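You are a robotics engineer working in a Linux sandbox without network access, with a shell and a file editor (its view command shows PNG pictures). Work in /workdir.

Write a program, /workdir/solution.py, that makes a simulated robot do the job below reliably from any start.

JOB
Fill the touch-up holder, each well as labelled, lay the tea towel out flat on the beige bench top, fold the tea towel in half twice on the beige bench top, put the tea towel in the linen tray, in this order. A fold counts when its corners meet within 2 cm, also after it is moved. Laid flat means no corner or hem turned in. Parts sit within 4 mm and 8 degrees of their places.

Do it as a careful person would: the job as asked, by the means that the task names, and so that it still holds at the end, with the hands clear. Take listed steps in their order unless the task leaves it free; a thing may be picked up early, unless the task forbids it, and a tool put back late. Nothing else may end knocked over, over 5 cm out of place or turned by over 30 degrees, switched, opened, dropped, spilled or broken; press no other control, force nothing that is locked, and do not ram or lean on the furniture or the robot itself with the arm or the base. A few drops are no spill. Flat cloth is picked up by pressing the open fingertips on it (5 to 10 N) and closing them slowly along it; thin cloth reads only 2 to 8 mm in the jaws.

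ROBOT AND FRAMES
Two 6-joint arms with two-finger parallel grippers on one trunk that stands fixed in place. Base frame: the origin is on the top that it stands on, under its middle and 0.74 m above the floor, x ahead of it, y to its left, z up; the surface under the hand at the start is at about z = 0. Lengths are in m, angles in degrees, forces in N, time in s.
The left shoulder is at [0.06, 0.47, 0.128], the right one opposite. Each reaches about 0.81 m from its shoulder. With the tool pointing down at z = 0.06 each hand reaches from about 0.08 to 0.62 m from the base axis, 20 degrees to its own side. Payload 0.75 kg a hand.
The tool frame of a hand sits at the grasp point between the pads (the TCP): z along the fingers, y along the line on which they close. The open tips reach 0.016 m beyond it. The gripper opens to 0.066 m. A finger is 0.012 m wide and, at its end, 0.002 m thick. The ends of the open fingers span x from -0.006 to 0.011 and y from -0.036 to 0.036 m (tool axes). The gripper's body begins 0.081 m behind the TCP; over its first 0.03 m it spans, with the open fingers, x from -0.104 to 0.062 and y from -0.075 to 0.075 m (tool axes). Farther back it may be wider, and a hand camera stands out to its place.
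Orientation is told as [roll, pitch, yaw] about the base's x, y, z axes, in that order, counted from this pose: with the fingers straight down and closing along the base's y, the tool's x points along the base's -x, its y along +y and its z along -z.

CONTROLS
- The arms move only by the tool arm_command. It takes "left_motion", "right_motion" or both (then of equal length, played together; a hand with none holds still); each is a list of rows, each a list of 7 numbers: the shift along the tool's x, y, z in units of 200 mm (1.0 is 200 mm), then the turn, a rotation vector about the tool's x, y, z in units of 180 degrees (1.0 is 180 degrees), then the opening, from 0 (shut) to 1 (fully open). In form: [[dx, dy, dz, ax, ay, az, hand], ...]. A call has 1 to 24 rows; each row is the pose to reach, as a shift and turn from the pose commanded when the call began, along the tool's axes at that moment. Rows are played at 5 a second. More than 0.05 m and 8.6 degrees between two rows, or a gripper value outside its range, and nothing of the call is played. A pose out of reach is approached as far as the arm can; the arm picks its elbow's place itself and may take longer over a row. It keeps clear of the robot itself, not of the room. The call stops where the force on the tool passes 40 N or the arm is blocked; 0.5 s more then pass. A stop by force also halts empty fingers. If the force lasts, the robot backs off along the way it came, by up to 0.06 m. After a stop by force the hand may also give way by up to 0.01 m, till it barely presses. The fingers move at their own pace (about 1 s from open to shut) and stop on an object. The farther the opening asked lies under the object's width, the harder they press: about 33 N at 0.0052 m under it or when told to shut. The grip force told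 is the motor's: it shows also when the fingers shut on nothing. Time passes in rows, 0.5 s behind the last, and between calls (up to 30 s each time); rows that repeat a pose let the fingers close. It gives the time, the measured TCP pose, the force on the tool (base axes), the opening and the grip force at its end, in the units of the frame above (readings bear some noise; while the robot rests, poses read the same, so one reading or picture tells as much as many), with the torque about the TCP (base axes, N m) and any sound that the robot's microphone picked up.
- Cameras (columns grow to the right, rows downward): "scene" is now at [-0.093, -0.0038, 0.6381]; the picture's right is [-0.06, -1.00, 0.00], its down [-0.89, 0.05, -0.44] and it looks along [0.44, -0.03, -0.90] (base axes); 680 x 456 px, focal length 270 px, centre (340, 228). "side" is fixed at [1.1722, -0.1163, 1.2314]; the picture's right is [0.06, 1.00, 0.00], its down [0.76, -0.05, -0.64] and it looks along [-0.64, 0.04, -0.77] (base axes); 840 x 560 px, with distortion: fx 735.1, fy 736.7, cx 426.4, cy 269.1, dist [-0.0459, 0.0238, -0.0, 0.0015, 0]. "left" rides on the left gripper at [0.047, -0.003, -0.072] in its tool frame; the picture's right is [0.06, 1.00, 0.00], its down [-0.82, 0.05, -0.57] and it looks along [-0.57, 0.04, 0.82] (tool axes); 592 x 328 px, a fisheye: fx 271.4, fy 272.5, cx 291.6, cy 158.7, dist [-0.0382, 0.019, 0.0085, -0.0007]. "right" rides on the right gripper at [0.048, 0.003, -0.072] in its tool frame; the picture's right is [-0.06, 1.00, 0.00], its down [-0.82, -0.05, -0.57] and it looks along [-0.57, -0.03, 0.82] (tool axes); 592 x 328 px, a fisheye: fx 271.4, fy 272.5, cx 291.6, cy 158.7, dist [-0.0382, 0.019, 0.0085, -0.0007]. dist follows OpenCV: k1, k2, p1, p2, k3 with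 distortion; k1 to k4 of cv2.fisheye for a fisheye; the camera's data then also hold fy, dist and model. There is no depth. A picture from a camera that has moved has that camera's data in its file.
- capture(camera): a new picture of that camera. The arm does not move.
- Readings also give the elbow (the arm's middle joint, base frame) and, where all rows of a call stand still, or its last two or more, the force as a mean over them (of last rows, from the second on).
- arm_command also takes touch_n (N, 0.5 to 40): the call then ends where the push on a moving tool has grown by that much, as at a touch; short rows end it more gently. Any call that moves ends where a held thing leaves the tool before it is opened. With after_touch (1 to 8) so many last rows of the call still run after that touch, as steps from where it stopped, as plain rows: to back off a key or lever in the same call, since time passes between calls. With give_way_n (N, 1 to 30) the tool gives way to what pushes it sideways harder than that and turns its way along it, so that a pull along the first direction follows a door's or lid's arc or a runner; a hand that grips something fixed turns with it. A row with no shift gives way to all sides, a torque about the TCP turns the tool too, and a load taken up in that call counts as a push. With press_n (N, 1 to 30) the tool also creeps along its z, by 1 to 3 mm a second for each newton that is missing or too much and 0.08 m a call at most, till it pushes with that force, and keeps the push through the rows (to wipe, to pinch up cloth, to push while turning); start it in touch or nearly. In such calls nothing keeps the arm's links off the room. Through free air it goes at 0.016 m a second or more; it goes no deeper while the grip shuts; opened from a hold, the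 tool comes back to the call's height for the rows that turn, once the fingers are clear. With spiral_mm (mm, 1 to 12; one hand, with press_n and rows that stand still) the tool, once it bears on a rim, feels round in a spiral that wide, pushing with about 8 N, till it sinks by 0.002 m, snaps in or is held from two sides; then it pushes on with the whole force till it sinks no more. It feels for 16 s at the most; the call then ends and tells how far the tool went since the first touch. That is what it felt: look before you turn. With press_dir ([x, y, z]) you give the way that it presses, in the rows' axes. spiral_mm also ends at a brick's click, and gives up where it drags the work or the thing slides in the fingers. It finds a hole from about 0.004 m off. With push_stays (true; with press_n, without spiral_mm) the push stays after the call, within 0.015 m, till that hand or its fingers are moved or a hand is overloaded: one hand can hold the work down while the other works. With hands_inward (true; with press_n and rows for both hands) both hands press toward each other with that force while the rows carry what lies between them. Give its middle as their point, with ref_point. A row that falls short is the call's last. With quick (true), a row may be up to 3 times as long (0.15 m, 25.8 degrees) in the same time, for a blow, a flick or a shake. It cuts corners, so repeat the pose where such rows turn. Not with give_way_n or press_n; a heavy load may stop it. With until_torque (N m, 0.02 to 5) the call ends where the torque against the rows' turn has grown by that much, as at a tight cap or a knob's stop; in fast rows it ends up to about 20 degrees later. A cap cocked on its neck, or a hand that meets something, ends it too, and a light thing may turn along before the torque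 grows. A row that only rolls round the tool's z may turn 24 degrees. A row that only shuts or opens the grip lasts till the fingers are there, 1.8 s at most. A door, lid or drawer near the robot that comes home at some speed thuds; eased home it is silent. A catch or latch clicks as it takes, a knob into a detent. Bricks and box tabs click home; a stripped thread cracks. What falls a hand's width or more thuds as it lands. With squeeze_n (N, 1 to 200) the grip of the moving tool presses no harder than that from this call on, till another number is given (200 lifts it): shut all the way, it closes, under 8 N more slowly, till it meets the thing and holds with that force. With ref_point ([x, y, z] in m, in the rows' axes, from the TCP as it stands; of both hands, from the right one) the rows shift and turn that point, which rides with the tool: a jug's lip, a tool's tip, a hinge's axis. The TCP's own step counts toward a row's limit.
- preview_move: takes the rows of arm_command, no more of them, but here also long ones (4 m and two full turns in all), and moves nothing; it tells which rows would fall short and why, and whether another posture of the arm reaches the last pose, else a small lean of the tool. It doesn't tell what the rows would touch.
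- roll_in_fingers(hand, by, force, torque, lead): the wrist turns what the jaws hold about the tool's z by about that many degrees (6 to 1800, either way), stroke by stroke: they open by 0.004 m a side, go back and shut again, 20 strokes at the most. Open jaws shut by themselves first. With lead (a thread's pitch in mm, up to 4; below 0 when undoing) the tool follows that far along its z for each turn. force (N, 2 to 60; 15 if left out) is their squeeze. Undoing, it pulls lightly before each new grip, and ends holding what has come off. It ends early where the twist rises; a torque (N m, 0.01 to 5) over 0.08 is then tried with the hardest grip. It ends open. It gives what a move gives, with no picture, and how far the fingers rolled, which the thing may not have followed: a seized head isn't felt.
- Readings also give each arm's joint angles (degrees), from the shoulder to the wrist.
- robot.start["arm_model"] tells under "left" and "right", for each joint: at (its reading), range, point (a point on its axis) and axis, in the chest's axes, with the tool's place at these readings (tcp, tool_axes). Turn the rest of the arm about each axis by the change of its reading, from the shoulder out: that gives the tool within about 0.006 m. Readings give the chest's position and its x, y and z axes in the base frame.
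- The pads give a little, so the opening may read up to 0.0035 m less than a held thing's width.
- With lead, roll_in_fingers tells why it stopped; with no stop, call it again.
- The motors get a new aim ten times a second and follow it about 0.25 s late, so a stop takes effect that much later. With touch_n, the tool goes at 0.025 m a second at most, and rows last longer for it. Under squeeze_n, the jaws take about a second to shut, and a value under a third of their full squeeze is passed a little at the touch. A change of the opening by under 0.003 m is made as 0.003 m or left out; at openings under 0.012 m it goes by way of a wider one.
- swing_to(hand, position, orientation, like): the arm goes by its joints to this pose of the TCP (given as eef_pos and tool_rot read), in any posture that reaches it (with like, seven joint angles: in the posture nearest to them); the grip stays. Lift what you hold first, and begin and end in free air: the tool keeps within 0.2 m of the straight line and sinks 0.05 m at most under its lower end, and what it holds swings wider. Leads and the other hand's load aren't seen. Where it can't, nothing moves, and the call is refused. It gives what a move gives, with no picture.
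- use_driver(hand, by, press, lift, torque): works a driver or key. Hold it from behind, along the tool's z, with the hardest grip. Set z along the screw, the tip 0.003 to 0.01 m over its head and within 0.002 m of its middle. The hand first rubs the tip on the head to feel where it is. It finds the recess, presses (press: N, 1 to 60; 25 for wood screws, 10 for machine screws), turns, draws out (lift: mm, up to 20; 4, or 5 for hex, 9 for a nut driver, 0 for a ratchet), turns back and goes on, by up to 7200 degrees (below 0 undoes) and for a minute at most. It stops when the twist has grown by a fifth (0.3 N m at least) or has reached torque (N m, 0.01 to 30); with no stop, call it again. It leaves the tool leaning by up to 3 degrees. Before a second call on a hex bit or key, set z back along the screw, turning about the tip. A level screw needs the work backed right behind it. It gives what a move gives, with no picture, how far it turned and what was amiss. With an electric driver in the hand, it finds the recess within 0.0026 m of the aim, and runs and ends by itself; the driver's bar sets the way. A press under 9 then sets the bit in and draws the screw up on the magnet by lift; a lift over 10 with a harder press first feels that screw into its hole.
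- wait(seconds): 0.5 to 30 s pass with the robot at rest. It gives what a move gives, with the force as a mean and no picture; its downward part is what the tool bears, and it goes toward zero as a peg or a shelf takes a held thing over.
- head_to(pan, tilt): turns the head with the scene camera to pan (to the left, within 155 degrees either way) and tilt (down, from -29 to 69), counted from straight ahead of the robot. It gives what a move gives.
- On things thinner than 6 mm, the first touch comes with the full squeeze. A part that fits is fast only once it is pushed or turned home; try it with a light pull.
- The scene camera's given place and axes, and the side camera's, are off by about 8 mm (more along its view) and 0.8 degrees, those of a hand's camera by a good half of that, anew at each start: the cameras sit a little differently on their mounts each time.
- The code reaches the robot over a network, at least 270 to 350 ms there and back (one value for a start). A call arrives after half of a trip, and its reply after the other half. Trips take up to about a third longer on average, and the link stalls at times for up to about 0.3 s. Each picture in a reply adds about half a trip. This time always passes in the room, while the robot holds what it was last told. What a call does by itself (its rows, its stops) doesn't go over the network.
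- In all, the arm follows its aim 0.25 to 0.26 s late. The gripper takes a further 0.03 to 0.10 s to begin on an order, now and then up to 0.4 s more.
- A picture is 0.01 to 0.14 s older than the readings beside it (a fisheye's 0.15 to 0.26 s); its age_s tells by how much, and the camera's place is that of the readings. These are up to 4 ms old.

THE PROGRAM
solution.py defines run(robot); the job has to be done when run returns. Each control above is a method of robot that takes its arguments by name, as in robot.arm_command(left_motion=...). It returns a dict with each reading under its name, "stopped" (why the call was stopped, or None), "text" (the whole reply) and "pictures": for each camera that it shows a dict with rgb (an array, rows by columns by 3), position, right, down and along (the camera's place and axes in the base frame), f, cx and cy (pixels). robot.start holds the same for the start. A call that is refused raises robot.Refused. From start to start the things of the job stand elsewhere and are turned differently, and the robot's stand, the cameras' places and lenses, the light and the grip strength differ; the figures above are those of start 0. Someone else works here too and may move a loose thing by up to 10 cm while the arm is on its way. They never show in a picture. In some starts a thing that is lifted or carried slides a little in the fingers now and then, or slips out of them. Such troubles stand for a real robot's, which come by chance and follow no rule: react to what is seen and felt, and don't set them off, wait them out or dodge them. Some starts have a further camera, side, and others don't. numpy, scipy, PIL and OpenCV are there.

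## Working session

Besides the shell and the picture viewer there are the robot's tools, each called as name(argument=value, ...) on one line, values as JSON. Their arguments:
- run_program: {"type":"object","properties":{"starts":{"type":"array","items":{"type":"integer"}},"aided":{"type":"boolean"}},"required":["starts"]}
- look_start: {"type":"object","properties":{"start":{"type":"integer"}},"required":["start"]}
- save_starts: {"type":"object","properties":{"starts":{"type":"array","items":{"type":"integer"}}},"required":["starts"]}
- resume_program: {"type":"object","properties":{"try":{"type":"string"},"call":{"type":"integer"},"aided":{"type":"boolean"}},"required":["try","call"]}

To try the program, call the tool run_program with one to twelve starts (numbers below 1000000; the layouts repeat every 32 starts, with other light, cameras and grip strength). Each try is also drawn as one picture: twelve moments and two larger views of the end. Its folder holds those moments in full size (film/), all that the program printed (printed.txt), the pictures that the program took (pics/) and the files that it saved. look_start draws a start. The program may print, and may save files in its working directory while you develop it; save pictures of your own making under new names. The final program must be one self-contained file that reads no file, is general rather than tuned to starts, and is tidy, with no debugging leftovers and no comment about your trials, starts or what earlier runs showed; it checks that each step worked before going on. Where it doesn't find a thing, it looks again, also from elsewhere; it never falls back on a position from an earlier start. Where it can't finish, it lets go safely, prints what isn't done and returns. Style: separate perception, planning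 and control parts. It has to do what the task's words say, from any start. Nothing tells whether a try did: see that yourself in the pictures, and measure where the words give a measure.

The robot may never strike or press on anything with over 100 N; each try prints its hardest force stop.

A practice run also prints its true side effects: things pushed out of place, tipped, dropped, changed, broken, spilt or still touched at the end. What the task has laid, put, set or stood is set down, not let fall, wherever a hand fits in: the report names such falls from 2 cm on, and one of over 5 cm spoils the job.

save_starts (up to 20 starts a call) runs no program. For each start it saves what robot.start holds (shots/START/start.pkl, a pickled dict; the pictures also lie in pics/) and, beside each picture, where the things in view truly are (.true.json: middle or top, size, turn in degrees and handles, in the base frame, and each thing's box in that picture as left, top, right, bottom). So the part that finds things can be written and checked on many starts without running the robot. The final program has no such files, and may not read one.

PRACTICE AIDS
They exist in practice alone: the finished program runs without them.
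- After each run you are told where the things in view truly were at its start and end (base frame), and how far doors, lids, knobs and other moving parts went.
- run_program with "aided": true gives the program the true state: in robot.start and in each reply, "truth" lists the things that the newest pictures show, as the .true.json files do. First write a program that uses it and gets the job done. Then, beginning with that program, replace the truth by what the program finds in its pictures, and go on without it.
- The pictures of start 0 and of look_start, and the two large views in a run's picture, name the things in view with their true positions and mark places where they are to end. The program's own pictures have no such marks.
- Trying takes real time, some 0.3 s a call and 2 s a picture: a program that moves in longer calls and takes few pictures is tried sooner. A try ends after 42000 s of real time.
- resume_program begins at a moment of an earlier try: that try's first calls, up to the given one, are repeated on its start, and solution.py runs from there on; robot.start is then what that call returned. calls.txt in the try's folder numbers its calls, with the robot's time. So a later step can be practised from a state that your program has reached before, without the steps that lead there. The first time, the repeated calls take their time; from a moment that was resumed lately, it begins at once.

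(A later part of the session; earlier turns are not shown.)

```bash
cd /workdir && wc -l src/*.py && cat src/52_towel.py
```

```text
    34 src/00_head.py
   263 src/10_geometry.py
   221 src/20_see_base.py
   153 src/21_see_holder.py
   252 src/22_see_containers.py
   297 src/23_see_towel.py
   199 src/30_plan.py
   374 src/31_plan_towel.py
   209 src/40_control.py
   252 src/41_control_cloth.py
    91 src/50_setup.py
   345 src/51_fill.py
   582 src/52_towel.py
  3272 total


# ======================================================================================
# The job: keeping the towel and the tray in sight
# ======================================================================================

STRIP_SIZE, STRIP_TOLERANCE = np.array([[0.436, 0.147], [0.010, 0.009]])
PACKET_SIZE, PACKET_TOLERANCE = np.array([[0.217, 0.153], [0.009, 0.012]])
SPREAD_IN_TRAY = np.array([0.013, 0.005])
FOLD_PRESS = 7
TIP_DISTANCE = 0.2
LEFTWARD, FORWARD = np.array([0.0, 1.0]), np.array([1.0, 0.0])
def corners(): return np.array(DEV.get('truth', {}).get('tea towel', {}).get('own_corners', np.zeros((4, 3))))  # dev
def tell(name):  # dev
    if 'truth' not in DEV or 'tea towel' not in DEV['truth']: return log(name)  # dev
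    c = corners(); D = length(c[:, None] - c) * 1000; t = DEV['truth']['tea towel']  # dev
    log(name, 'TRUE', (c * 1000).round().astype(int).tolist(), '01 %.0f 32 %.0f 03 %.0f 12 %.0f 02 %.0f 13 %.0f' % (D[0, 1], D[3, 2], D[0, 3], D[1, 2], D[0, 2], D[1, 3]), 'open', t['lies_open'], 'top', t['top_z'])  # dev
def off(p): c = corners(); i = length(c[:, :2] - p[:2]).argmin(); return 'corner %d off %s z %.0f' % (i, ((p[:2] - c[i, :2]) * 1000).round(), c[i, 2] * 1000)  # dev
def side_shot(rig, name):  # dev
    if 'truth' not in DEV or DEV.get('noside'): return  # dev
    try: show(name + '_side', rig.capture('side').rgb[60:500, 130:680])  # dev
    except Trouble: DEV['noside'] = True; rig.capture('scene')  # dev
    tell(name)  # dev


class Watch:
    """Takes the pictures in which the towel and the tray are found."""

    BENCH = Chart((0.0, -0.72), (0.66, 0.52), 0.002)

    def __init__(self, rig, stock, hands):
        self.rig, self.stock, self.hands = rig, stock, hands
        self.tray_error = np.zeros(3)

    def without_holder(self, view):
        block(view, holder_parts(self.stock.holder), margin=4)
        self.stock.hide_seated(view)
        return view

    def survey(self):
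        """The towel from the head camera, after noting where the holder and the tray now are."""
        for pan in (0.0, -12.0, 12.0):
            if pan:
                self.rig.call("head_to", pan=pan, tilt=HEAD_TILT_DEGREES)
            view = self.rig.overview(bare_bench=False)
            self.stock.survey(view)
            self.note_tray(view)
            cloth = Cloth(self.without_holder(view), self.BENCH)
            dump('survey', dict(view=view_state(view), colour=view.colour.astype(np.float16), truth=corners()))  # dev
            if self.hands.room and cloth.area > 0.01:
                return cloth
        raise Trouble("the towel or the tray was not found")

    def note_tray(self, view):
        tray = find_tray(view, self.stock.bench)
        if tray is not None:
            self.set_tray(moved(tray, -self.tray_error))

    def set_tray(self, tray):
        self.hands.room = Room(self.stock.arms, self.stock.holder, tray, self.stock.bench[0])

    def measure_tray(self, arm):
        """Finds the tray with a hand's camera, which is more exact than the head's."""
        rough = self.hands.room.tray
        view = self.view_from(arm, at(rough.p, TRAY_HEIGHT), heading(rough.R[:, 1]), 0.36)
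        tray = find_tray(view, self.stock.bench, rough.p[:2], 0.03)
        if tray is not None:
            log('  tray by hand', ((tray.p - rough.p) * 1000).round(), 'true', DEV.get('truth', {}).get('tray', {}).get('top'), tray.p)  # dev
            self.tray_error = self.tray_error + rough.p - tray.p
            self.set_tray(tray)

    def view_from(self, arm, point, yaw, distance):
        """A picture of a point from above, with the hand at a yaw or half a turn from it."""
        pose = plan_look(arm.kinematics, self.hands.room, point, yaw, distance)
        if pose is None:
            raise Trouble(f"the {arm.side} hand cannot get a view")
        self.hands.go_to(arm, pose, FULL_GAP)
        return self.view_here(arm)

    def view_here(self, arm):
        return self.without_holder(self.rig.look(arm, bare_bench=False))

    def tip_closely(self, arm, tip, yaw):
        """A tip of the towel as a hand's camera shows it."""
        view = self.view_from(arm, at(tip.p, 0.0), yaw, TIP_DISTANCE)
        cloth = Cloth(view, Chart.around(tip.p, 0.1, 0.001))
        seen = cloth.tip_near(tip.p, -tip.inward, 0.035) or cloth.tip_near(tip.p, -tip.inward, 0.06)
        show('tip_' + arm.side, draw_cloth(cloth, [seen] if seen else [], marks=[tip.p] + list(corners())))  # dev
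        if seen is None or seen.angle > 2.9:
            raise Trouble("the towel's corner is not where it was")
        log('  tip', arm.side, seen.p, 'angle %.0f' % np.degrees(seen.angle), off(seen.p), 'head', off(tip.p))  # dev
        return seen

    def drape_from(self, arm, top, height, aside, pause):
        self.hands.go_to(arm, plan_level_look(arm.kinematics, self.hands.room, at(top, height), aside), FULL_GAP)
        if pause:
            self.rig.call("wait", seconds=pause)
        drape = Drape(self.without_holder(self.rig.glance(arm, bare_bench=False)), top)
        if not len(drape.rays):
            raise Trouble("the hanging towel does not show")
        return drape

    def dangle(self, arm, top):
        """The lowest corner of the towel under a point once it has stopped swinging, seen from its height; or None."""
        def plausible(dangle):
            return length((dangle.tip - top)[:2]) < 0.13 and 0.15 < top[2] - dangle.tip[2] < 0.54

        height, drapes, found = 0.22, [], []
        for count, aside in enumerate((-0.06, 0.06, -0.04, 0.02, -0.09, 0.09)):
            drape = self.drape_from(arm, top, height, aside, pause=0 if count else 4)
            log('   drape eye', drape.eye, 'height %.3f true %.3f' % (drape.height(), corners()[:, 2].min()))  # dev
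            if -0.016 < drape.height() - drape.eye[2] < 0.036:
                found += filter(plausible, (lowest_corner(other, drape) for other in drapes
                                            if length((other.eye - drape.eye)[:2]) > 0.055))
                drapes.append(drape)
            best = min(found, key=lambda dangle: dangle.doubt, default=None)
            if best and best.doubt < 0.004 + 0.004 * count:
                log('  LOWEST', best.tip, 'doubt %.0f' % (best.doubt * 1000), 'slant', ((best.middle - best.tip) * 1000).round(), 'true', (min(corners() - best.tip, key=length) * 1000).round(), 'heights', corners()[:, 2])  # dev
                return best
            height = np.clip(height + min(each.height() for each in [drape] + drapes) - drape.eye[2] - 0.01, 0.17, 0.54)
        return None

    def corners_of(self, slab):
        """The corners of the open towel, in the slab's order, as the hand on that side sees them; blunt if missing."""
        tips = {}
        for arm, end in zip(self.rig.arms, (1, -1)):
            inward = -end * slab.along
            view = self.view_from(arm, at(slab.place(end, 0) + 0.05 * inward, 0.0), heading(inward), 0.25)
            for side in (1, -1):
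                place = slab.place(end, side)
                cloth = Cloth(view, Chart.around(place, 0.1, 0.001))
                diagonal = unit(inward - side * left_of(slab.along))
                tips[end, side] = cloth.corner_near(place, diagonal) or Tip(place, diagonal, np.pi)
                tip = tips[end, side]  # dev
                show('corner%d%d' % (end, side), draw_cloth(cloth, [tip], marks=corners())); log('  corner', end, side, off(tip.p), 'angle %.0f' % np.degrees(tip.angle))  # dev
        return [tips[shares] for shares in CORNER_SHARES]

    def from_above(self, arm, slab, distance, z):
        """A folded piece in one picture of a hand's camera."""
        view = self.view_from(arm, at(slab.centre, z), heading(left_of(slab.along)), distance)
        dump('above', dict(view=view_state(view), colour=view.colour.astype(np.float16), z=z, slab=tuple(slab), truth=corners()))  # dev
        return Cloth(view, Chart.around(slab.centre, slab.size[0] / 2 + 0.05, 0.001), z)

    def line_at(self, arm, place, inward):
        """Where the plaid's white line nearest to a place meets the hem under a hovering hand, if it shows."""
        cloth = Cloth(self.view_here(arm), Chart.around(place, 0.08, 0.0005))
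        found = cloth.line_at_hem(place, inward)
        show('line_' + arm.side, draw_cloth(cloth, marks=[place] + ([] if found is None else [found])))  # dev
        log('  line', arm.side, None if found is None else (np.array([(found - place) @ left_of(inward), (found - place) @ inward]) * 1000).round(1))  # dev
        if cloth.distance_to(np.array([place + 0.02 * inward]))[0] > 0.005:
            raise Trouble("the towel is not where it was")
        return found if found is not None and length(found - place) < 0.02 else place

    def beside_line(self, arm, inward):
        """How far left of the nearest white line the middle of two pressing fingertips is, looking inward; or None."""
        tip = arm.tip
        cloth = Cloth(self.view_here(arm), Chart.around(tip[:2], 0.07, 0.0005), tip[2])
        found = cloth.white_line(tip[:2], inward, (-0.01, 0.04))
        show('astride_' + arm.side, draw_cloth(cloth, marks=[tip] + ([found[0], found[0] + 0.04 * found[1]] if found else []))); dump('astride', dict(view=view_state(DEV['view']), colour=DEV['view'].colour.astype(np.float16), tip=tip, inward=inward, truth=corners()))  # dev
        return found and (tip[:2] - found[0]) @ left_of(found[1])

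    def halves_differ(self, arm, inward):
        """By how much the towel reaches farther to one side of a pinch in a short hem than to the other."""
        cloth = Cloth(self.view_here(arm), Chart.around(arm.tip[:2], 0.18, 0.0015))
        reaches = [cloth.reach(arm.tip[:2], side * left_of(inward), inward) for side in (1, -1)]
        show('halves_' + arm.side, draw_cloth(cloth, marks=[arm.tip, *corners()])); log('  HALVES', arm.side, reaches); dump('halves', dict(view=view_state(DEV['view']), colour=DEV['view'].colour.astype(np.float16), tip=arm.tip, inward=inward, truth=corners()))  # dev
        return 0.0 if None in reaches else abs(reaches[0] - reaches[1])


# ======================================================================================
# The job: laying the towel flat
# ======================================================================================

Pinch = namedtuple("Pinch", "inset gap press")


class Spreading:
    """Opens the crumpled towel and lays it out by a long hem."""

    EAR_PINCHES = [Pinch(0.030, 0.050, 7), Pinch(0.036, 0.058, 8), Pinch(0.042, 0.064, 9)]
    CORNER_PINCHES = [Pinch(0.035, 0.050, 6), Pinch(0.039, 0.058, 7.5), Pinch(0.044, 0.064, 9)]

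    def __init__(self, rig, hands, watch):
        self.rig, self.hands, self.watch = rig, hands, watch
        self.openings = self.lays = 0
        self.took_far = False

    def advance(self, cloth, hems):
        """Lays the towel out anew by the best of these hems while that still helps, or else opens it up.

        A pleat stays in the hem that was held, so the other hem is preferred.
        """
        repeat = 0.015 if cloth.area > 0.11 else 0.1
        hems = sorted(filter(self.can_take, hems), key=lambda hem: hem.fault + repeat * (hem.far == self.took_far))
        log('  hems', [(round(h.fault, 3), 1 if h.far else -1, off(h.left.p), off(h.right.p)) for h in hems])  # dev
        if hems and self.lays < (6 if cloth.area > 0.095 else 3):
            self.lays += 1
            self.lay_out(hems[0])
        else:
            arm, tip = self.first_tip(cloth)
            self.take(arm, tip, exactly=False)
            self.open_up(arm)

    def lay_out(self, hem):
        """Takes a long hem by its corners, lifts it till the towel hangs free, and lays that down the same side up."""
        hands, self.took_far = self.hands, hem.far
        for arm, tip in zip(self.rig.arms, (hem.left, hem.right)):
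            self.take(arm, tip, exactly=True)
        hands.carry_pair(plan_hem_lift(hands.room, hands.both(), hem.far), speed=0.15, rest=2)
        hands.pull_taut(0.005, 0.42, ease=0.005)
        side_shot(self.rig, 'hem')  # dev
        if hem.far:
            self.lay_down(plan_lay_away(hands.room, hands.both()))
        else:
            self.draw_onto_bench(np.array([0.2, hands.room.lane]))
        DEV['n'] += 1; DEV['leans'] = [(45, 38, 30, 20), (28, 20)][(DEV['n'] + int(hands.room.far_edge * 1e5)) % 2]; log('RELEASE', DEV['leans'][0])  # dev
        away = FORWARD if hem.far else -FORWARD
        hands.spill_corners({arm: plan_release(hands.room, Hand(arm.kinematics, arm.pose), unit(away + side * LEFTWARD))
                             for arm, side in zip(self.rig.arms, (1, -1))})

    def draw_onto_bench(self, end):
        hands = self.hands
        hands.carry_pair(plan_overhang(hands.room, hands.both()), speed=0.15, rest=3)
        self.lay_down(plan_draw(hands.room, hands.both(), end))

    def lay_down(self, routes):
        self.hands.lay(dict(zip(self.rig.arms, routes)))
        side_shot(self.rig, 'laid')  # dev

    # Taking hold

    def pinch_pose(self, arm, tip, pinch, exactly):
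        """Exactly: closing along the corner's middle line, which leaves it flat; else across the tip."""
        across, slack = (tip.inward, 30) if exactly else (left_of(tip.inward), 90)
        spot = at(tip.p + pinch.inset * tip.inward, 0.0)
        return plan_pinch(arm.kinematics, self.hands.room, spot, across, pinch.gap, slack,
                          self.hands.hand(self.rig.other(arm)))

    def can_take(self, hem):
        return all(self.pinch_pose(arm, tip, self.CORNER_PINCHES[0], True)
                   for arm, tip in zip(self.rig.arms, (hem.left, hem.right)))

    def take(self, arm, tip, exactly):
        """Pinches the towel at a tip, deeper and harder at each try."""
        hands = self.hands
        for pinch in self.CORNER_PINCHES if exactly else self.EAR_PINCHES:
            pose = self.pinch_pose(arm, tip, pinch, exactly)
            if pose and plan_look(arm.kinematics, hands.room, at(tip.p, 0.0), yaw_of(pose.R), TIP_DISTANCE):
                tip = self.watch.tip_closely(arm, tip, yaw_of(pose.R))
                pose = self.pinch_pose(arm, tip, pinch, exactly)
            if pose is None:
                raise Trouble("the towel's corner is out of reach")
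            hands.go_to(arm, moved(pose, HOVER * UP), pinch.gap)
            hands.touch(arm, pose)
            if exactly:
                hands.level(arm, pinch.press)
            hands.shut([arm], pinch.press)
            hands.rise([arm], 0.03)
            log('  TAKE', arm.side, pinch, 'gap', arm.gap, 'lean %.0f' % np.degrees(np.arccos(-pose.R[2, 2])))  # dev
< truncated lines 275-311 >
...e hand and takes its lowest corner with the other; returns the length between."""
        hands, taker = self.hands, self.rig.other(holder)
        hands.carry({holder: plan_hoist(hands.hand(holder))}, speed=0.2)
        for _ in range(4):
            dangle = self.watch.dangle(taker, holder.tip)
            hands.check_carried([holder], None)
            side_shot(self.rig, 'hang')  # dev
            if dangle and hands.catch(taker, dangle):
                side_shot(self.rig, 'caught'); log('  CAUGHT', taker.side, taker.gap, 'span %.3f' % length(holder.tip - taker.pose.p), 'corner in tool', (min(corners() - taker.pose.p, key=length) @ taker.pose.R * 1000).round(), 'holder', (length(corners() - holder.tip) * 1000).round())  # dev
                return length(holder.tip - taker.pose.p)
            log('  MISSED')  # dev
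            hands.carry({holder: [tool_at(tip_of(holder.aim), holder.aim.R @ about_z(0.8))]}, speed=0.2)
        raise Trouble("the hanging towel's corner could not be taken")

    def drop_end(self, arm):
        """One of the two raised hands lets go and makes way."""
        self.rig.grip([arm], FULL_GAP, rows=4)
        self.rig.move(arm, moved(arm.aim, at(-0.08 * arm.kinematics.mirror * LEFTWARD, 0.02)), speed=0.1)


# ======================================================================================
# The job: folding the towel and putting it in the tray
# ======================================================================================

class Folding:
    """Folds by lifting the fold's line, so that the two halves hang together, and laying them down."""

    def __init__(self, rig, hands, watch):
        self.rig, self.hands, self.watch = rig, hands, watch
        self.rumpled = False
        self.rejections = 0

    def plan(self, fold, *ends):
        return plan_fold([arm.kinematics for arm in self.rig.arms], self.hands.room, fold, np.array(ends))

    def press_astride(self, arm, goal, inward, offset, tolerance):
        """Presses the open fingers down at a pose, and anew till their middle is by an offset left of the white line.

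        Each touch drags the line along a little, which the next one allows for.
        """
        aside, pose, lines = at(left_of(inward), 0.0), goal, []
        for allowed in tolerance * np.array([1.0, 1.0, 1.2, 1.6, np.inf]):
            self.hands.touch(arm, pose)
            self.hands.level(arm, FOLD_PRESS)
            beside, astray = self.watch.beside_line(arm, inward), arm.tip - tip_of(goal)
            miss = astray @ aside if beside is None else beside - offset
            log('  ASTRIDE', arm.side, beside and round(beside * 1000, 1), 'want %.1f' % (offset * 1000), 'by joints', (astray @ np.column_stack([aside, at(inward, 0)]) * 1000).round(1))  # dev
            if abs(miss) < allowed:
                return
            lines.append(astray @ aside - miss)
            drag = np.clip(lines[-1] - lines[-2:][0], -0.003, 0.003)
            pose = moved(pose, (0.8 * drag - miss) * aside - 0.5 * (astray[:2] @ inward) * at(inward, 0.0))
            self.hands.rise([arm], HOVER)

    def pinch_line(self, fold, plan):
        """Pinches both ends of a fold's line together, so that the halves slide up to it squarely."""
        hands, arms, inwards = self.hands, self.rig.arms, unit(plan.ends[::-1] - plan.ends)
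        for arm, pose in zip(arms, plan.pinches):
            hands.go_to(arm, moved(pose, HOVER * UP), fold.gap)
        line = [self.watch.line_at(*each) for each in zip(arms, plan.ends, inwards)]
        offset = np.clip((plan.ends - line).mean(axis=0) @ left_of(inwards[0]), -fold.off_line, fold.off_line)
        log('  CENTRE beside line %.1f' % ((plan.ends - line).mean(axis=0) @ left_of(inwards[0]) * 1000), 'gap', fold.gap)  # dev
        for arm, pose, end, inward, side in zip(arms, plan.pinches, plan.ends, inwards, (1, -1)):
            place = self.watch.line_at(arm, end, inward) + side * offset * left_of(inward)
            self.press_astride(arm, moved(pose, at(place - end, 0.0)), inward, side * offset, fold.tolerance)
        hands.shut(arms, FOLD_PRESS, fold.lead)
        log('  SHUT', [arm.gap for arm in arms]); side_shot(self.rig, 'pinched')  # dev
        missed = any(arm.gap < least_gap for arm, least_gap in zip(arms, fold.least_gaps))
        if missed or (fold is FIRST_FOLD and max(map(self.watch.halves_differ, arms, inwards)) > 0.018):
            self.rig.grip(arms, fold.gap, rows=12, press_n=FOLD_PRESS)
            hands.rise(arms, 0.05)
            self.rumpled = True
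            raise Trouble("the fold's line was not pinched evenly and through all layers")
        pinched = {arm: arm.pose for arm in arms}
        hands.rise(arms, HOVER)
        return pinched

    def fold(self, fold, plan):
        def routes(frames):
            return {arm: [compose(frame, hold) for frame in frames] for arm, hold in holds.items()}

        hands, arms = self.hands, self.rig.arms
        pinched = self.pinch_line(fold, plan)
        middle = np.mean([tip_of(pose)[:2] for pose in pinched.values()], axis=0)
        holds = {arm: relative(Pose(at(middle, plan.base.p[2]), plan.base.R), pinched[arm]) for arm in arms}
        hands.carry(routes(plan.lift), 0.1, rest=3)
        hands.pull_taut(0.003, length(plan.ends[0] - plan.ends[1]) + 0.01)
        side_shot(self.rig, 'fold_hang'); log('   tips', [a.tip for a in arms], 'from left tip', (length(corners() - arms[0].tip) * 1000).round())  # dev
        holds = {arm: relative(plan.lift[-1], arm.aim) for arm in arms}
        hands.carry(routes(plan.overhang), 0.1, rest=3)
        side_shot(self.rig, 'fold_out'); log('   tips', [a.tip for a in arms])  # dev
        hands.lay(routes(plan.lay))
        side_shot(self.rig, 'fold_down')  # dev
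        for arm in arms:
            hands.slip_off(arm, 0.03 * at(unit((arm.tip - self.rig.other(arm).tip)[:2]), 0.0))

    def turn_strip(self, slab):
        """Slides the once-folded towel to where the second fold is made, and draws it to its full length."""
        now, goal = slab.facing(LEFTWARD - FORWARD).pose(), place_for_second_fold(self.hands.room)
        contacts = {self.rig.left: np.array([0.15, -0.02]), self.rig.right: np.array([-0.16, -0.03])}
        stretch = (0.05 + max(STRIP_SIZE[0] - slab.size[0], 0.0)) / 0.31
        self.hands.slide({arm: plan_slide(arm.kinematics, now, goal, contact, stretch)
                          for arm, contact in contacts.items()}, 2)
        self.rumpled = False

    def judge(self, slab, size, tolerance):
        """The slab if it has this size, or else None; each rejection allows more for the camera's own error."""
        if (np.abs(slab.size - size) < tolerance + 0.002 * self.rejections).all():
            return slab
        log('REJECT')  # dev
        self.rejections += 1
        return None

    def inspect_strip(self, rough):
        """The once-folded towel's outline if its halves lie on each other, or else None."""
        cloth = self.watch.from_above(self.rig.left, rough, 0.28, 0.005)
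        if cloth.area < 0.02:
            return None
        slab = cloth.slab().facing(FORWARD)
        show('strip', draw_cloth(cloth, slab=slab, marks=corners())); tell('strip'); log('  size', (slab.size * 1000).round(), 'shortfall %.0f' % (slab.shortfall * 1000), 'turn %.1f' % np.degrees(wrap(heading(slab.along), np.pi)), slab.centre)  # dev
        return self.judge(slab, STRIP_SIZE, STRIP_TOLERANCE)

    def inspect_packet(self, rough, in_tray):
        """The twice-folded towel's outline if its layers lie on each other, or else None."""
        cloth = self.watch.from_above(self.rig.right, rough, 0.30, in_tray * TRAY_FLOOR + 0.008)
        if cloth.area < 0.01:
            return None
        slab = cloth.slab().facing(FORWARD)
        show('packet', draw_cloth(cloth, slab=slab, marks=corners())); tell('packet'); log('  size', (slab.size * 1000).round(), 'shortfall %.0f' % (slab.shortfall * 1000), 'turn %.1f' % np.degrees(heading(slab.along)), slab.centre)  # dev
        return self.judge(slab, PACKET_SIZE + in_tray * SPREAD_IN_TRAY, PACKET_TOLERANCE + in_tray * 0.004)

    def put_in_tray(self, slab):
        """Scoops the packet up by its fold and lays it in the tray, or first slides it to where that can be done."""
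        hands, arm = self.hands, self.rig.right
        outward = -slab.along
        scoop = plan_scoop(arm.kinematics, hands.room, slab.place(-1, 0) + 0.005 * left_of(slab.along), outward)
        if scoop is None:
            goal = flat_pose((0.27 + PACKET_SIZE[0] / 2, hands.room.lane - 0.06), heading(slab.along))
            hands.slide({arm: plan_slide(arm.kinematics, slab.pose(), goal, np.zeros(2))}, 3)
            return
        self.watch.measure_tray(arm)
        hands.scoop(arm, scoop)
        log('  scooped', arm.gap)  # dev
        if arm.gap < 0.003:
            hands.slip_off(arm)
            raise Trouble("the folded towel was not taken by all its layers")
        hold = hands.hand(arm)._replace(pose=arm.pose)
        hands.carry({arm: in_steps([arm.aim] + plan_carry(hold, hands.room.tray, outward)[0])}, 0.1, rest=3)
        side_shot(self.rig, 'carry')  # dev
        self.watch.note_tray(self.rig.overview(bare_bench=False))
        _, beyond, lay = plan_carry(hold, hands.room.tray, outward)
        hands.carry({arm: in_steps([arm.aim, beyond])}, 0.12, rest=4)
        hands.lay({arm: lay})
        side_shot(self.rig, 'in_tray')  # dev
        hands.slip_off(arm)


# ======================================================================================
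# The job as a whole
# ======================================================================================

TOWEL_STEPS = ["laying the towel flat and folding it", "folding the towel again", "putting the towel in the tray"]


class TowelJob:
    """Looks how far the towel has got, takes the next step, and starts over if the folds are spoilt."""

    STEPS = 45

    def __init__(self, rig, stock):
        self.rig, self.hands = rig, ClothHands(rig)
        self.watch = Watch(rig, stock, self.hands)
        self.spreading = Spreading(rig, self.hands, self.watch)
        self.folding = Folding(rig, self.hands, self.watch)
        self.folds = self.second_tries = 0

    def run(self):
        holder = None
        for _ in range(self.STEPS):
            if DEV['t'] > DEV.get('cap', 1e9) + 300 * self.folds: raise Trouble('cap')  # dev
            try:
                if holder:
                    self.folds = 0
                    self.spreading.open_up(holder)
                self.hands.clear_away()
                if self.step(self.watch.survey()):
                    return self.hands.clear_away()
                holder = None
            except Dangling as dangling:
                log('TROUBLE', dangling); side_shot(self.rig, 'trouble')  # dev
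                holder = dangling.arm
            except Trouble:
                log('TROUBLE', sys.exc_info()[1]); side_shot(self.rig, 'trouble')  # dev
                holder = None
                self.let_go()
        raise Trouble("no tries are left")

    def undone(self):
        return TOWEL_STEPS[self.folds:]

    def let_go(self):
        with contextlib.suppress(Trouble):
            self.hands.give_up_hold()

    def withdraw(self):
        """Lets go of the towel and takes the hands to the sides."""
        self.let_go()
        with contextlib.suppress(Trouble):
            self.hands.clear_away()

    def step(self, cloth):
        """Takes one step; true if the job is found done."""
        slab = cloth.slab()
        show('survey', draw_cloth(cloth, cloth.tips(), slab)); tell('STEP folds %d' % self.folds); log('  head size', (slab.size * 1000).round(), 'shortfall %.0f' % (slab.shortfall * 1000), 'area %.3f' % cloth.area, slab.centre, 'lane %.3f' % self.hands.room.lane)  # dev
        if (np.abs(slab.size - [TOWEL_SIZE, STRIP_SIZE, PACKET_SIZE][self.folds]) > 0.035).any():
            self.folds = 0
            self.spreading.advance(cloth, long_hems(cloth))
        elif self.folds == 0:
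            self.fold_if_flat(cloth, slab)
        elif self.folds == 1:
            self.fold_again(slab)
        else:
            return self.stow(slab)
        return False

    def fold_if_flat(self, cloth, rough):
        hems = long_hems(cloth)
        if abs(rough.along[1]) < 0.9 or (rough.shortfall > 0.045 and len({hem.far for hem in hems}) == 2):
            return self.spreading.advance(cloth, hems)
        near_left, near_right, far_right, far_left = tips = self.watch.corners_of(rough.facing(LEFTWARD))
        tell('inspect')  # dev
        ends = (near_left.p + far_left.p) / 2, (near_right.p + far_right.p) / 2
        plan = self.folding.plan(FIRST_FOLD, *ends) if lies_flat(tips) else None
        if plan is None:
            self.hands.park(*self.rig.arms)
            hems += [hem_between(left, right, rough.centre, -1.0) for left, right in (tips[:2], tips[:1:-1])
                     if max(left.angle, right.angle) < np.pi]
            self.spreading.advance(cloth, hems)
        else:
            self.folding.fold(FIRST_FOLD, plan)
            self.folds, self.second_tries = 1, 0

    def fold_again(self, rough):
        if self.second_tries == 3:
            self.folds = 0
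            return
        if abs(rough.along[0]) < 0.97 or self.folding.rumpled:
            return self.folding.turn_strip(rough)
        self.second_tries += 1
        slab = self.folding.inspect_strip(rough)
        plan = slab and self.folding.plan(SECOND_FOLD, slab.place(0, 1), slab.place(0, -1))
        if slab is None:
            self.folds = 0
        elif plan is None:
            self.folding.turn_strip(slab)
        else:
            self.folding.fold(SECOND_FOLD, plan)
            self.folds = 2

    def stow(self, rough):
        in_tray = self.hands.room.in_tray(rough.centre)
        slab = self.folding.inspect_packet(rough, in_tray)
        if slab is None or (in_tray and not self.hands.room.in_tray(slab.corners()).all()):
            self.folds = 0
        elif in_tray:
            return True
        else:
            self.folding.put_in_tray(slab)
        return False


def run(robot):
    rig, stage = Rig(robot), None
    try:
        stage = Filling(rig, *set_up(rig))
        dump('cal', dict(arms=[(a.kinematics.joint_errors, tuple(a.mount)) for a in rig.arms], head_mount=tuple(rig.head_mount), holder=tuple(stage.stock.holder), bench=stage.stock.bench))  # dev
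        stage.run()
        log('FILLED')  # dev
        stage = TowelJob(rig, stage.stock)
        stage.run()
        log('DONE'); side_shot(rig, 'end')  # dev
        print("Done: the holder is filled, and the towel lies folded twice in the tray.")
    except Trouble as trouble:
        if stage:
            stage.withdraw()
        undone = stage.undone() if stage else ["filling the holder"] + TOWEL_STEPS
        print(f"Stopped, as {trouble}. Not done: {', '.join(undone)}.")
```

```bash
cd /workdir && cat src/41_control_cloth.py
```

```text
# ======================================================================================
# Control: touching, pinching and laying cloth
# ======================================================================================

EMPTY_GAP = 0.0009
SHUT_GAP = 0.00025


class Dangling(Trouble):
    """The towel has come to hang from one hand."""

    def __init__(self, why, arm):
        super().__init__(why)
        self.arm = arm


class ClothHands:
    """The moves of the two hands on cloth."""

    def __init__(self, rig):
        self.rig, self.room = rig, None
        self.deep_holds, self.have_held = set(), set()

    @staticmethod
    def hand(arm):
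        return Hand(arm.kinematics, arm.aim)

    def both(self):
        return [self.hand(arm) for arm in self.rig.arms]

    def go_to(self, arm, goal, gap):
        """Takes an empty hand to a pose: over the bench if it points down, or else by its joints."""
        if max(arm.aim.R[2, 2], goal.R[2, 2]) > -0.35:
            route = arc(arm.kinematics, arm.aim, goal, 10)
        else:
            route = plan_transfer(self.room, self.hand(arm), goal, max(gap, arm.gap), self.hand(self.rig.other(arm)))
        stopped = self.rig.move(arm, *route, gap=gap, rest=2)
        self.rig.regain_command(arm)
        if stopped:
            raise Trouble(f"the {arm.side} arm was stopped on its way")

    def park(self, *arms):
        for arm in sorted(arms, key=lambda arm: arm.kinematics.mirror * arm.tip[1]):
            goal = parking_pose(arm.kinematics)
            if self.room and length(arm.aim.p - goal.p) > 0.03:
                self.go_to(arm, goal, FULL_GAP)

    def clear_away(self):
        """Parks both hands, after feeling that the towel does not cling to those that have held it."""
        arms = [arm for arm in self.rig.arms if arm in self.have_held]
        if arms:
            self.rise(arms, max(0.12 - min(tip_of(arm.aim)[2] for arm in arms), 0.01))
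            self.rig.grip(arms, 0.0)
            self.rig.grip(arms, 0.0, rows=2)
            log('  CLING', [arm.gap for arm in arms])  # dev
        for arm in arms:
            if arm.gap > 2 * SHUT_GAP:
                raise Dangling("the towel clings to a finger", arm)
            self.have_held.remove(arm)
        self.park(*self.rig.arms)

    def rise(self, arms, height):
        self.rig.travel({arm: [moved(arm.aim, height * UP)] for arm in arms}, speed=0.1, rest=1)
        for arm in arms:
            self.rig.regain_command(arm)

    # Taking hold

    def touch(self, arm, goal):
        """Comes down from over the goal till the fingertips bear."""
        self.rig.home_in(arm, moved(goal, 0.018 * UP), speed=0.05)
        self.rig.home_in(arm, moved(goal, -0.012 * UP), touch_n=5)

    def press(self, arm, force, tilt=0.0):
        """Presses the fingertips down, after tilting the line between them by an angle; the push stays."""
        goal = pivoted(arm.command, tip_of(arm.command), np.append(np.zeros(3), tilt * self.tilt_axis(arm.command)))
        self.rig.play({arm: [goal] * 3}, {arm: [arm.told_gap] * 3}, press_n=force, press_dir=arm.down, push_stays=True)

    @staticmethod
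    def tilt_axis(pose):
        return unit(np.cross(pose.R[:, 1], UP))

    def level(self, arm, force):
        """Presses, and tilts the hand till both fingertips bear about alike."""
        step, limits, nudge = 0.0, {}, np.radians(0.35)
        hist = []  # dev
        for attempt in range(7):
            self.press(arm, force, step)
            tilt = np.arcsin(arm.pose.R[2, 1])
            lopsided = -(arm.torque @ self.tilt_axis(arm.pose)) / max(arm.force[2], 3.0) / (arm.gap / 2)
            hist.append('%.2f/%.2f/%.0f' % (np.degrees(tilt), lopsided, arm.force[2]))  # dev
            side, step = np.sign(lopsided), 0.0
            if abs(lopsided) < 0.5:
                if arm.force[2] <= 0.5 * force:
                    continue
                if abs(tilt) < 0.02:
                    break
            limits[side] = tilt
            if len(limits) == 2:
                step = -side * np.clip(np.ptp(list(limits.values())) / 2, 0.002, 0.008)
            else:
                step = -side * max(tilt * side + 0.5 * nudge, nudge * (1 + 0.5 * attempt))
        log('   level', arm.side, *hist, 'at', arm.tip)  # dev

    def shut(self, arms, force, lead=0.0):
        """Closes the fingers slowly along the cloth while they press on it, those of a second hand some way ahead."""
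        self.deep_holds -= set(arms)
        self.have_held |= set(arms)
        for _ in range(5):
            course = np.arange(arms[0].gap + lead - 0.004, -0.004, -0.004) if arms[0].gap > 0.004 else np.zeros(1)
            gaps = {arm: np.clip(course - ahead, 0.0, arm.gap) for arm, ahead in zip(arms, (0.0, lead))}
            way = dict(press_dir=arms[0].down) if len(arms) == 1 else {}
            stopped = self.rig.play({arm: [arm.command] * len(course) for arm in arms}, gaps, press_n=force, **way)
            if not stopped and max(arm.gap for arm in arms) < 0.01:
                return

    def catch(self, arm, dangle):
        """Comes up round a hanging corner and shuts the fingertips on it; backs off open if they took nothing."""
        under, around = (level_pose(arm.kinematics, point, 0.004)
                         for point in ((dangle.tip + dangle.middle) / 2 - 0.034 * UP, dangle.middle + 0.006 * UP))
        before = moved(under, -0.1 * under.R[:, 2])
        if min(self.room.for_hand(arm.kinematics, pose, FULL_GAP) for pose in (before, under)) < 0.02:
            return False
        for goal, speed in ((before, 0.2), (under, 0.12), (around, 0.08), (around, 0.08)):
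            self.rig.home_in(arm, goal, speed=speed)
        log('   catch miss', ((arm.pose.p - around.p) @ around.R * 1000).round())  # dev
        self.rig.grip([arm], 0.0)
        self.rig.grip([arm], 0.0, rows=2)
        if arm.gap < EMPTY_GAP:
            self.rig.grip([arm], FULL_GAP)
            self.rig.home_in(arm, before, speed=0.15)
            return False
        self.deep_holds.add(arm)
        self.have_held.add(arm)
        return True

    # Moving with the cloth

    def check_carried(self, arms, stopped):
        """Cloth that is held behind the fingertips may not show in their gap."""
        holding = [arm for arm in arms if arm.gap > SHUT_GAP or arm in self.deep_holds]
        if not holding:
            raise Trouble("the towel slipped out of the fingers")
        if len(holding) < len(arms):
            raise Dangling("the towel slipped out of one hand", holding[0])
        if stopped:
            raise Trouble("an arm was stopped with the towel")

    def carry(self, routes, speed, rest=0):
        """Takes holding hands along their routes."""
        self.check_carried(routes, self.rig.travel(routes, speed=speed, rest=rest))

    def carry_pair(self, routes, speed, rest=0):
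        self.carry(dict(zip(self.rig.arms, routes)), speed, rest)

    def lay(self, routes):
        """Takes holding hands through their poses one by one, making up for how far they sag."""
        for poses in zip(*routes.values()):
            sags = [np.clip(arm.aim.p[2] - arm.pose.p[2], -0.005, 0.035) for arm in routes]
            steps = {arm: [moved(pose, sag * UP)] for arm, pose, sag in zip(routes, poses, sags)}
            stopped = self.rig.travel(steps, speed=0.08)
            if stopped and max(arm.tip[2] for arm in routes) < 0.065:
                return
            self.check_carried(routes, stopped)
            log('     lay', *[(arm.tip * 1000).round() for arm in routes], 'want z %.0f' % (tip_of(poses[0])[2] * 1000), *[arm.gap for arm in routes])  # dev

    def pull_taut(self, step, longest, ease=0.002):
        """Draws the holding hands apart till the cloth holds them back, and eases off; returns their span."""
        left, right = self.rig.arms
        lags = []
        spans = []  # dev
        while length(left.tip - right.tip) < longest and len(lags) < 25:
            outward = at(unit((left.tip - right.tip)[:2]), 0.0)
            self.carry_pair([[moved(left.aim, step * outward)], [moved(right.aim, -step * outward)]], 0.03, rest=1)
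            lags.append((left.command.p - left.read.p - right.command.p + right.read.p) @ outward)
            spans.append(length(left.tip - right.tip))  # dev
            if len(lags) > 2 and lags[-1] - min(lags[1:][-5:]) > 0.9 * step:
                self.carry_pair([[moved(left.aim, -ease * outward)], [moved(right.aim, ease * outward)]], 0.03)
                break
        log('   pull', np.round(spans, 3), np.round(lags, 4) * 1000, left.gap, right.gap)  # dev
        return length(left.tip - right.tip)

    def slide(self, routes, force):
        """Sets shut fingers on the cloth at the start of their routes and drags it along."""
        for arm, route in routes.items():
            self.go_to(arm, moved(route[0], HOVER * UP), 0.0)
        for arm, route in routes.items():
            self.touch(arm, route[0])
        misses = {arm: arm.tip - tip_of(route[0]) for arm, route in routes.items()}
        for poses in list(zip(*routes.values()))[1:]:
            steps = {arm: [moved(pose, at(misses[arm], arm.tip[2] - tip_of(pose)[2]))] for arm, pose in zip(routes, poses)}
            if self.rig.travel(steps, speed=0.06, press_n=force):
                raise Trouble("an arm was stopped while it slid the towel")
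            log('   slide', *[((arm.tip - tip_of(pose)) * 1000).round() for arm, pose in zip(routes, poses)], *[arm.force for arm in routes])  # dev
        self.rise(list(routes), 0.04)

    def scoop(self, arm, scoop):
        """Slides the lower finger under a fold's edge and shuts the upper one onto it."""
        self.go_to(arm, moved(scoop.before, HOVER * UP), SCOOP_GAP)
        self.touch(arm, scoop.before)
        self.rig.grip([arm], SCOOP_GAP, rows=3, press_n=2, press_dir=arm.down)
        shares = np.arange(1, 9) / 8
        ahead = at(scoop.under.p - arm.pose.p, 0.0)
        self.rig.play({arm: [moved(arm.command, share * ahead) for share in shares]}, {arm: [SCOOP_GAP] * 8},
                      press_n=2, press_dir=arm.down)
        log('   under', ((arm.pose.p - scoop.under.p) * 1000).round(1))  # dev
        self.rig.play({arm: [moved(arm.command, share * (scoop.shut.p - scoop.under.p)) for share in shares]},
                      {arm: SCOOP_GAP * (1 - shares)})
        self.rig.grip([arm], 0.0, rows=3)
        self.deep_holds.discard(arm)
        self.have_held.add(arm)

    # Letting go

    def let_go(self, arms):
        self.rig.grip(arms, RELEASE_GAP, rows=4)
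        self.rise(arms, 0.08)

    def spill_corners(self, releases):
        """Lets go of pinched corners so that they open on the lower finger and are then stroked outward."""
        self.lay({arm: [release.leant] * 2 for arm, release in releases.items()})
        side_shot(self.rig, 'leant')  # dev
        routes = {arm: [moved(arm.aim, shift) for shift in release.shifts] for arm, release in releases.items()}
        self.rig.travel(routes, speed=0.03, gap=RELEASE_GAP)
        self.rise(list(releases), 0.06)

    def slip_off(self, arm, aside=0.0):
        """Lets go of a fold's edge that lies on the bench, and draws the fingers out of it."""
        self.rig.regain_command(arm)
        self.rig.move(arm, moved(arm.aim, 0.012 * UP), speed=0.01, gap=0.04)
        self.rig.move(arm, moved(arm.aim, aside - 0.04 * arm.aim.R[:, 2]), speed=0.04, rest=1)

    def give_up_hold(self):
        """Lowers whatever the hands still hold onto the lane, well back from the far edge, and lets go."""
        shut = [arm for arm in self.rig.arms if arm.told_gap == 0]
        routes = {}
        self.park(*(arm for arm in self.rig.arms if shut and arm not in shut and arm.tip[2] > 0.1))
        for arm in shut:
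            if arm.tip[2] > 0.06:
                self.rig.regain_command(arm)
                lane = self.room.lane
                place = (0.22, np.clip(arm.tip[1], lane - 0.19, lane + 0.18))
                routes[arm] = holding_route(self.hand(arm), [at(place, max(0.7 * arm.tip[2], 0.06)), at(place, 0.05)])
        if routes:
            self.rig.travel(routes, speed=0.12)
        if shut:
            self.rig.travel({arm: [moved(arm.aim, 0.012 * UP)] for arm in shut}, speed=0.01, gap=0.04)
        low = [arm for arm in self.rig.arms if arm.tip[2] < 0.08 or arm in shut]
        if low:
            self.rise(low, 0.05)
```

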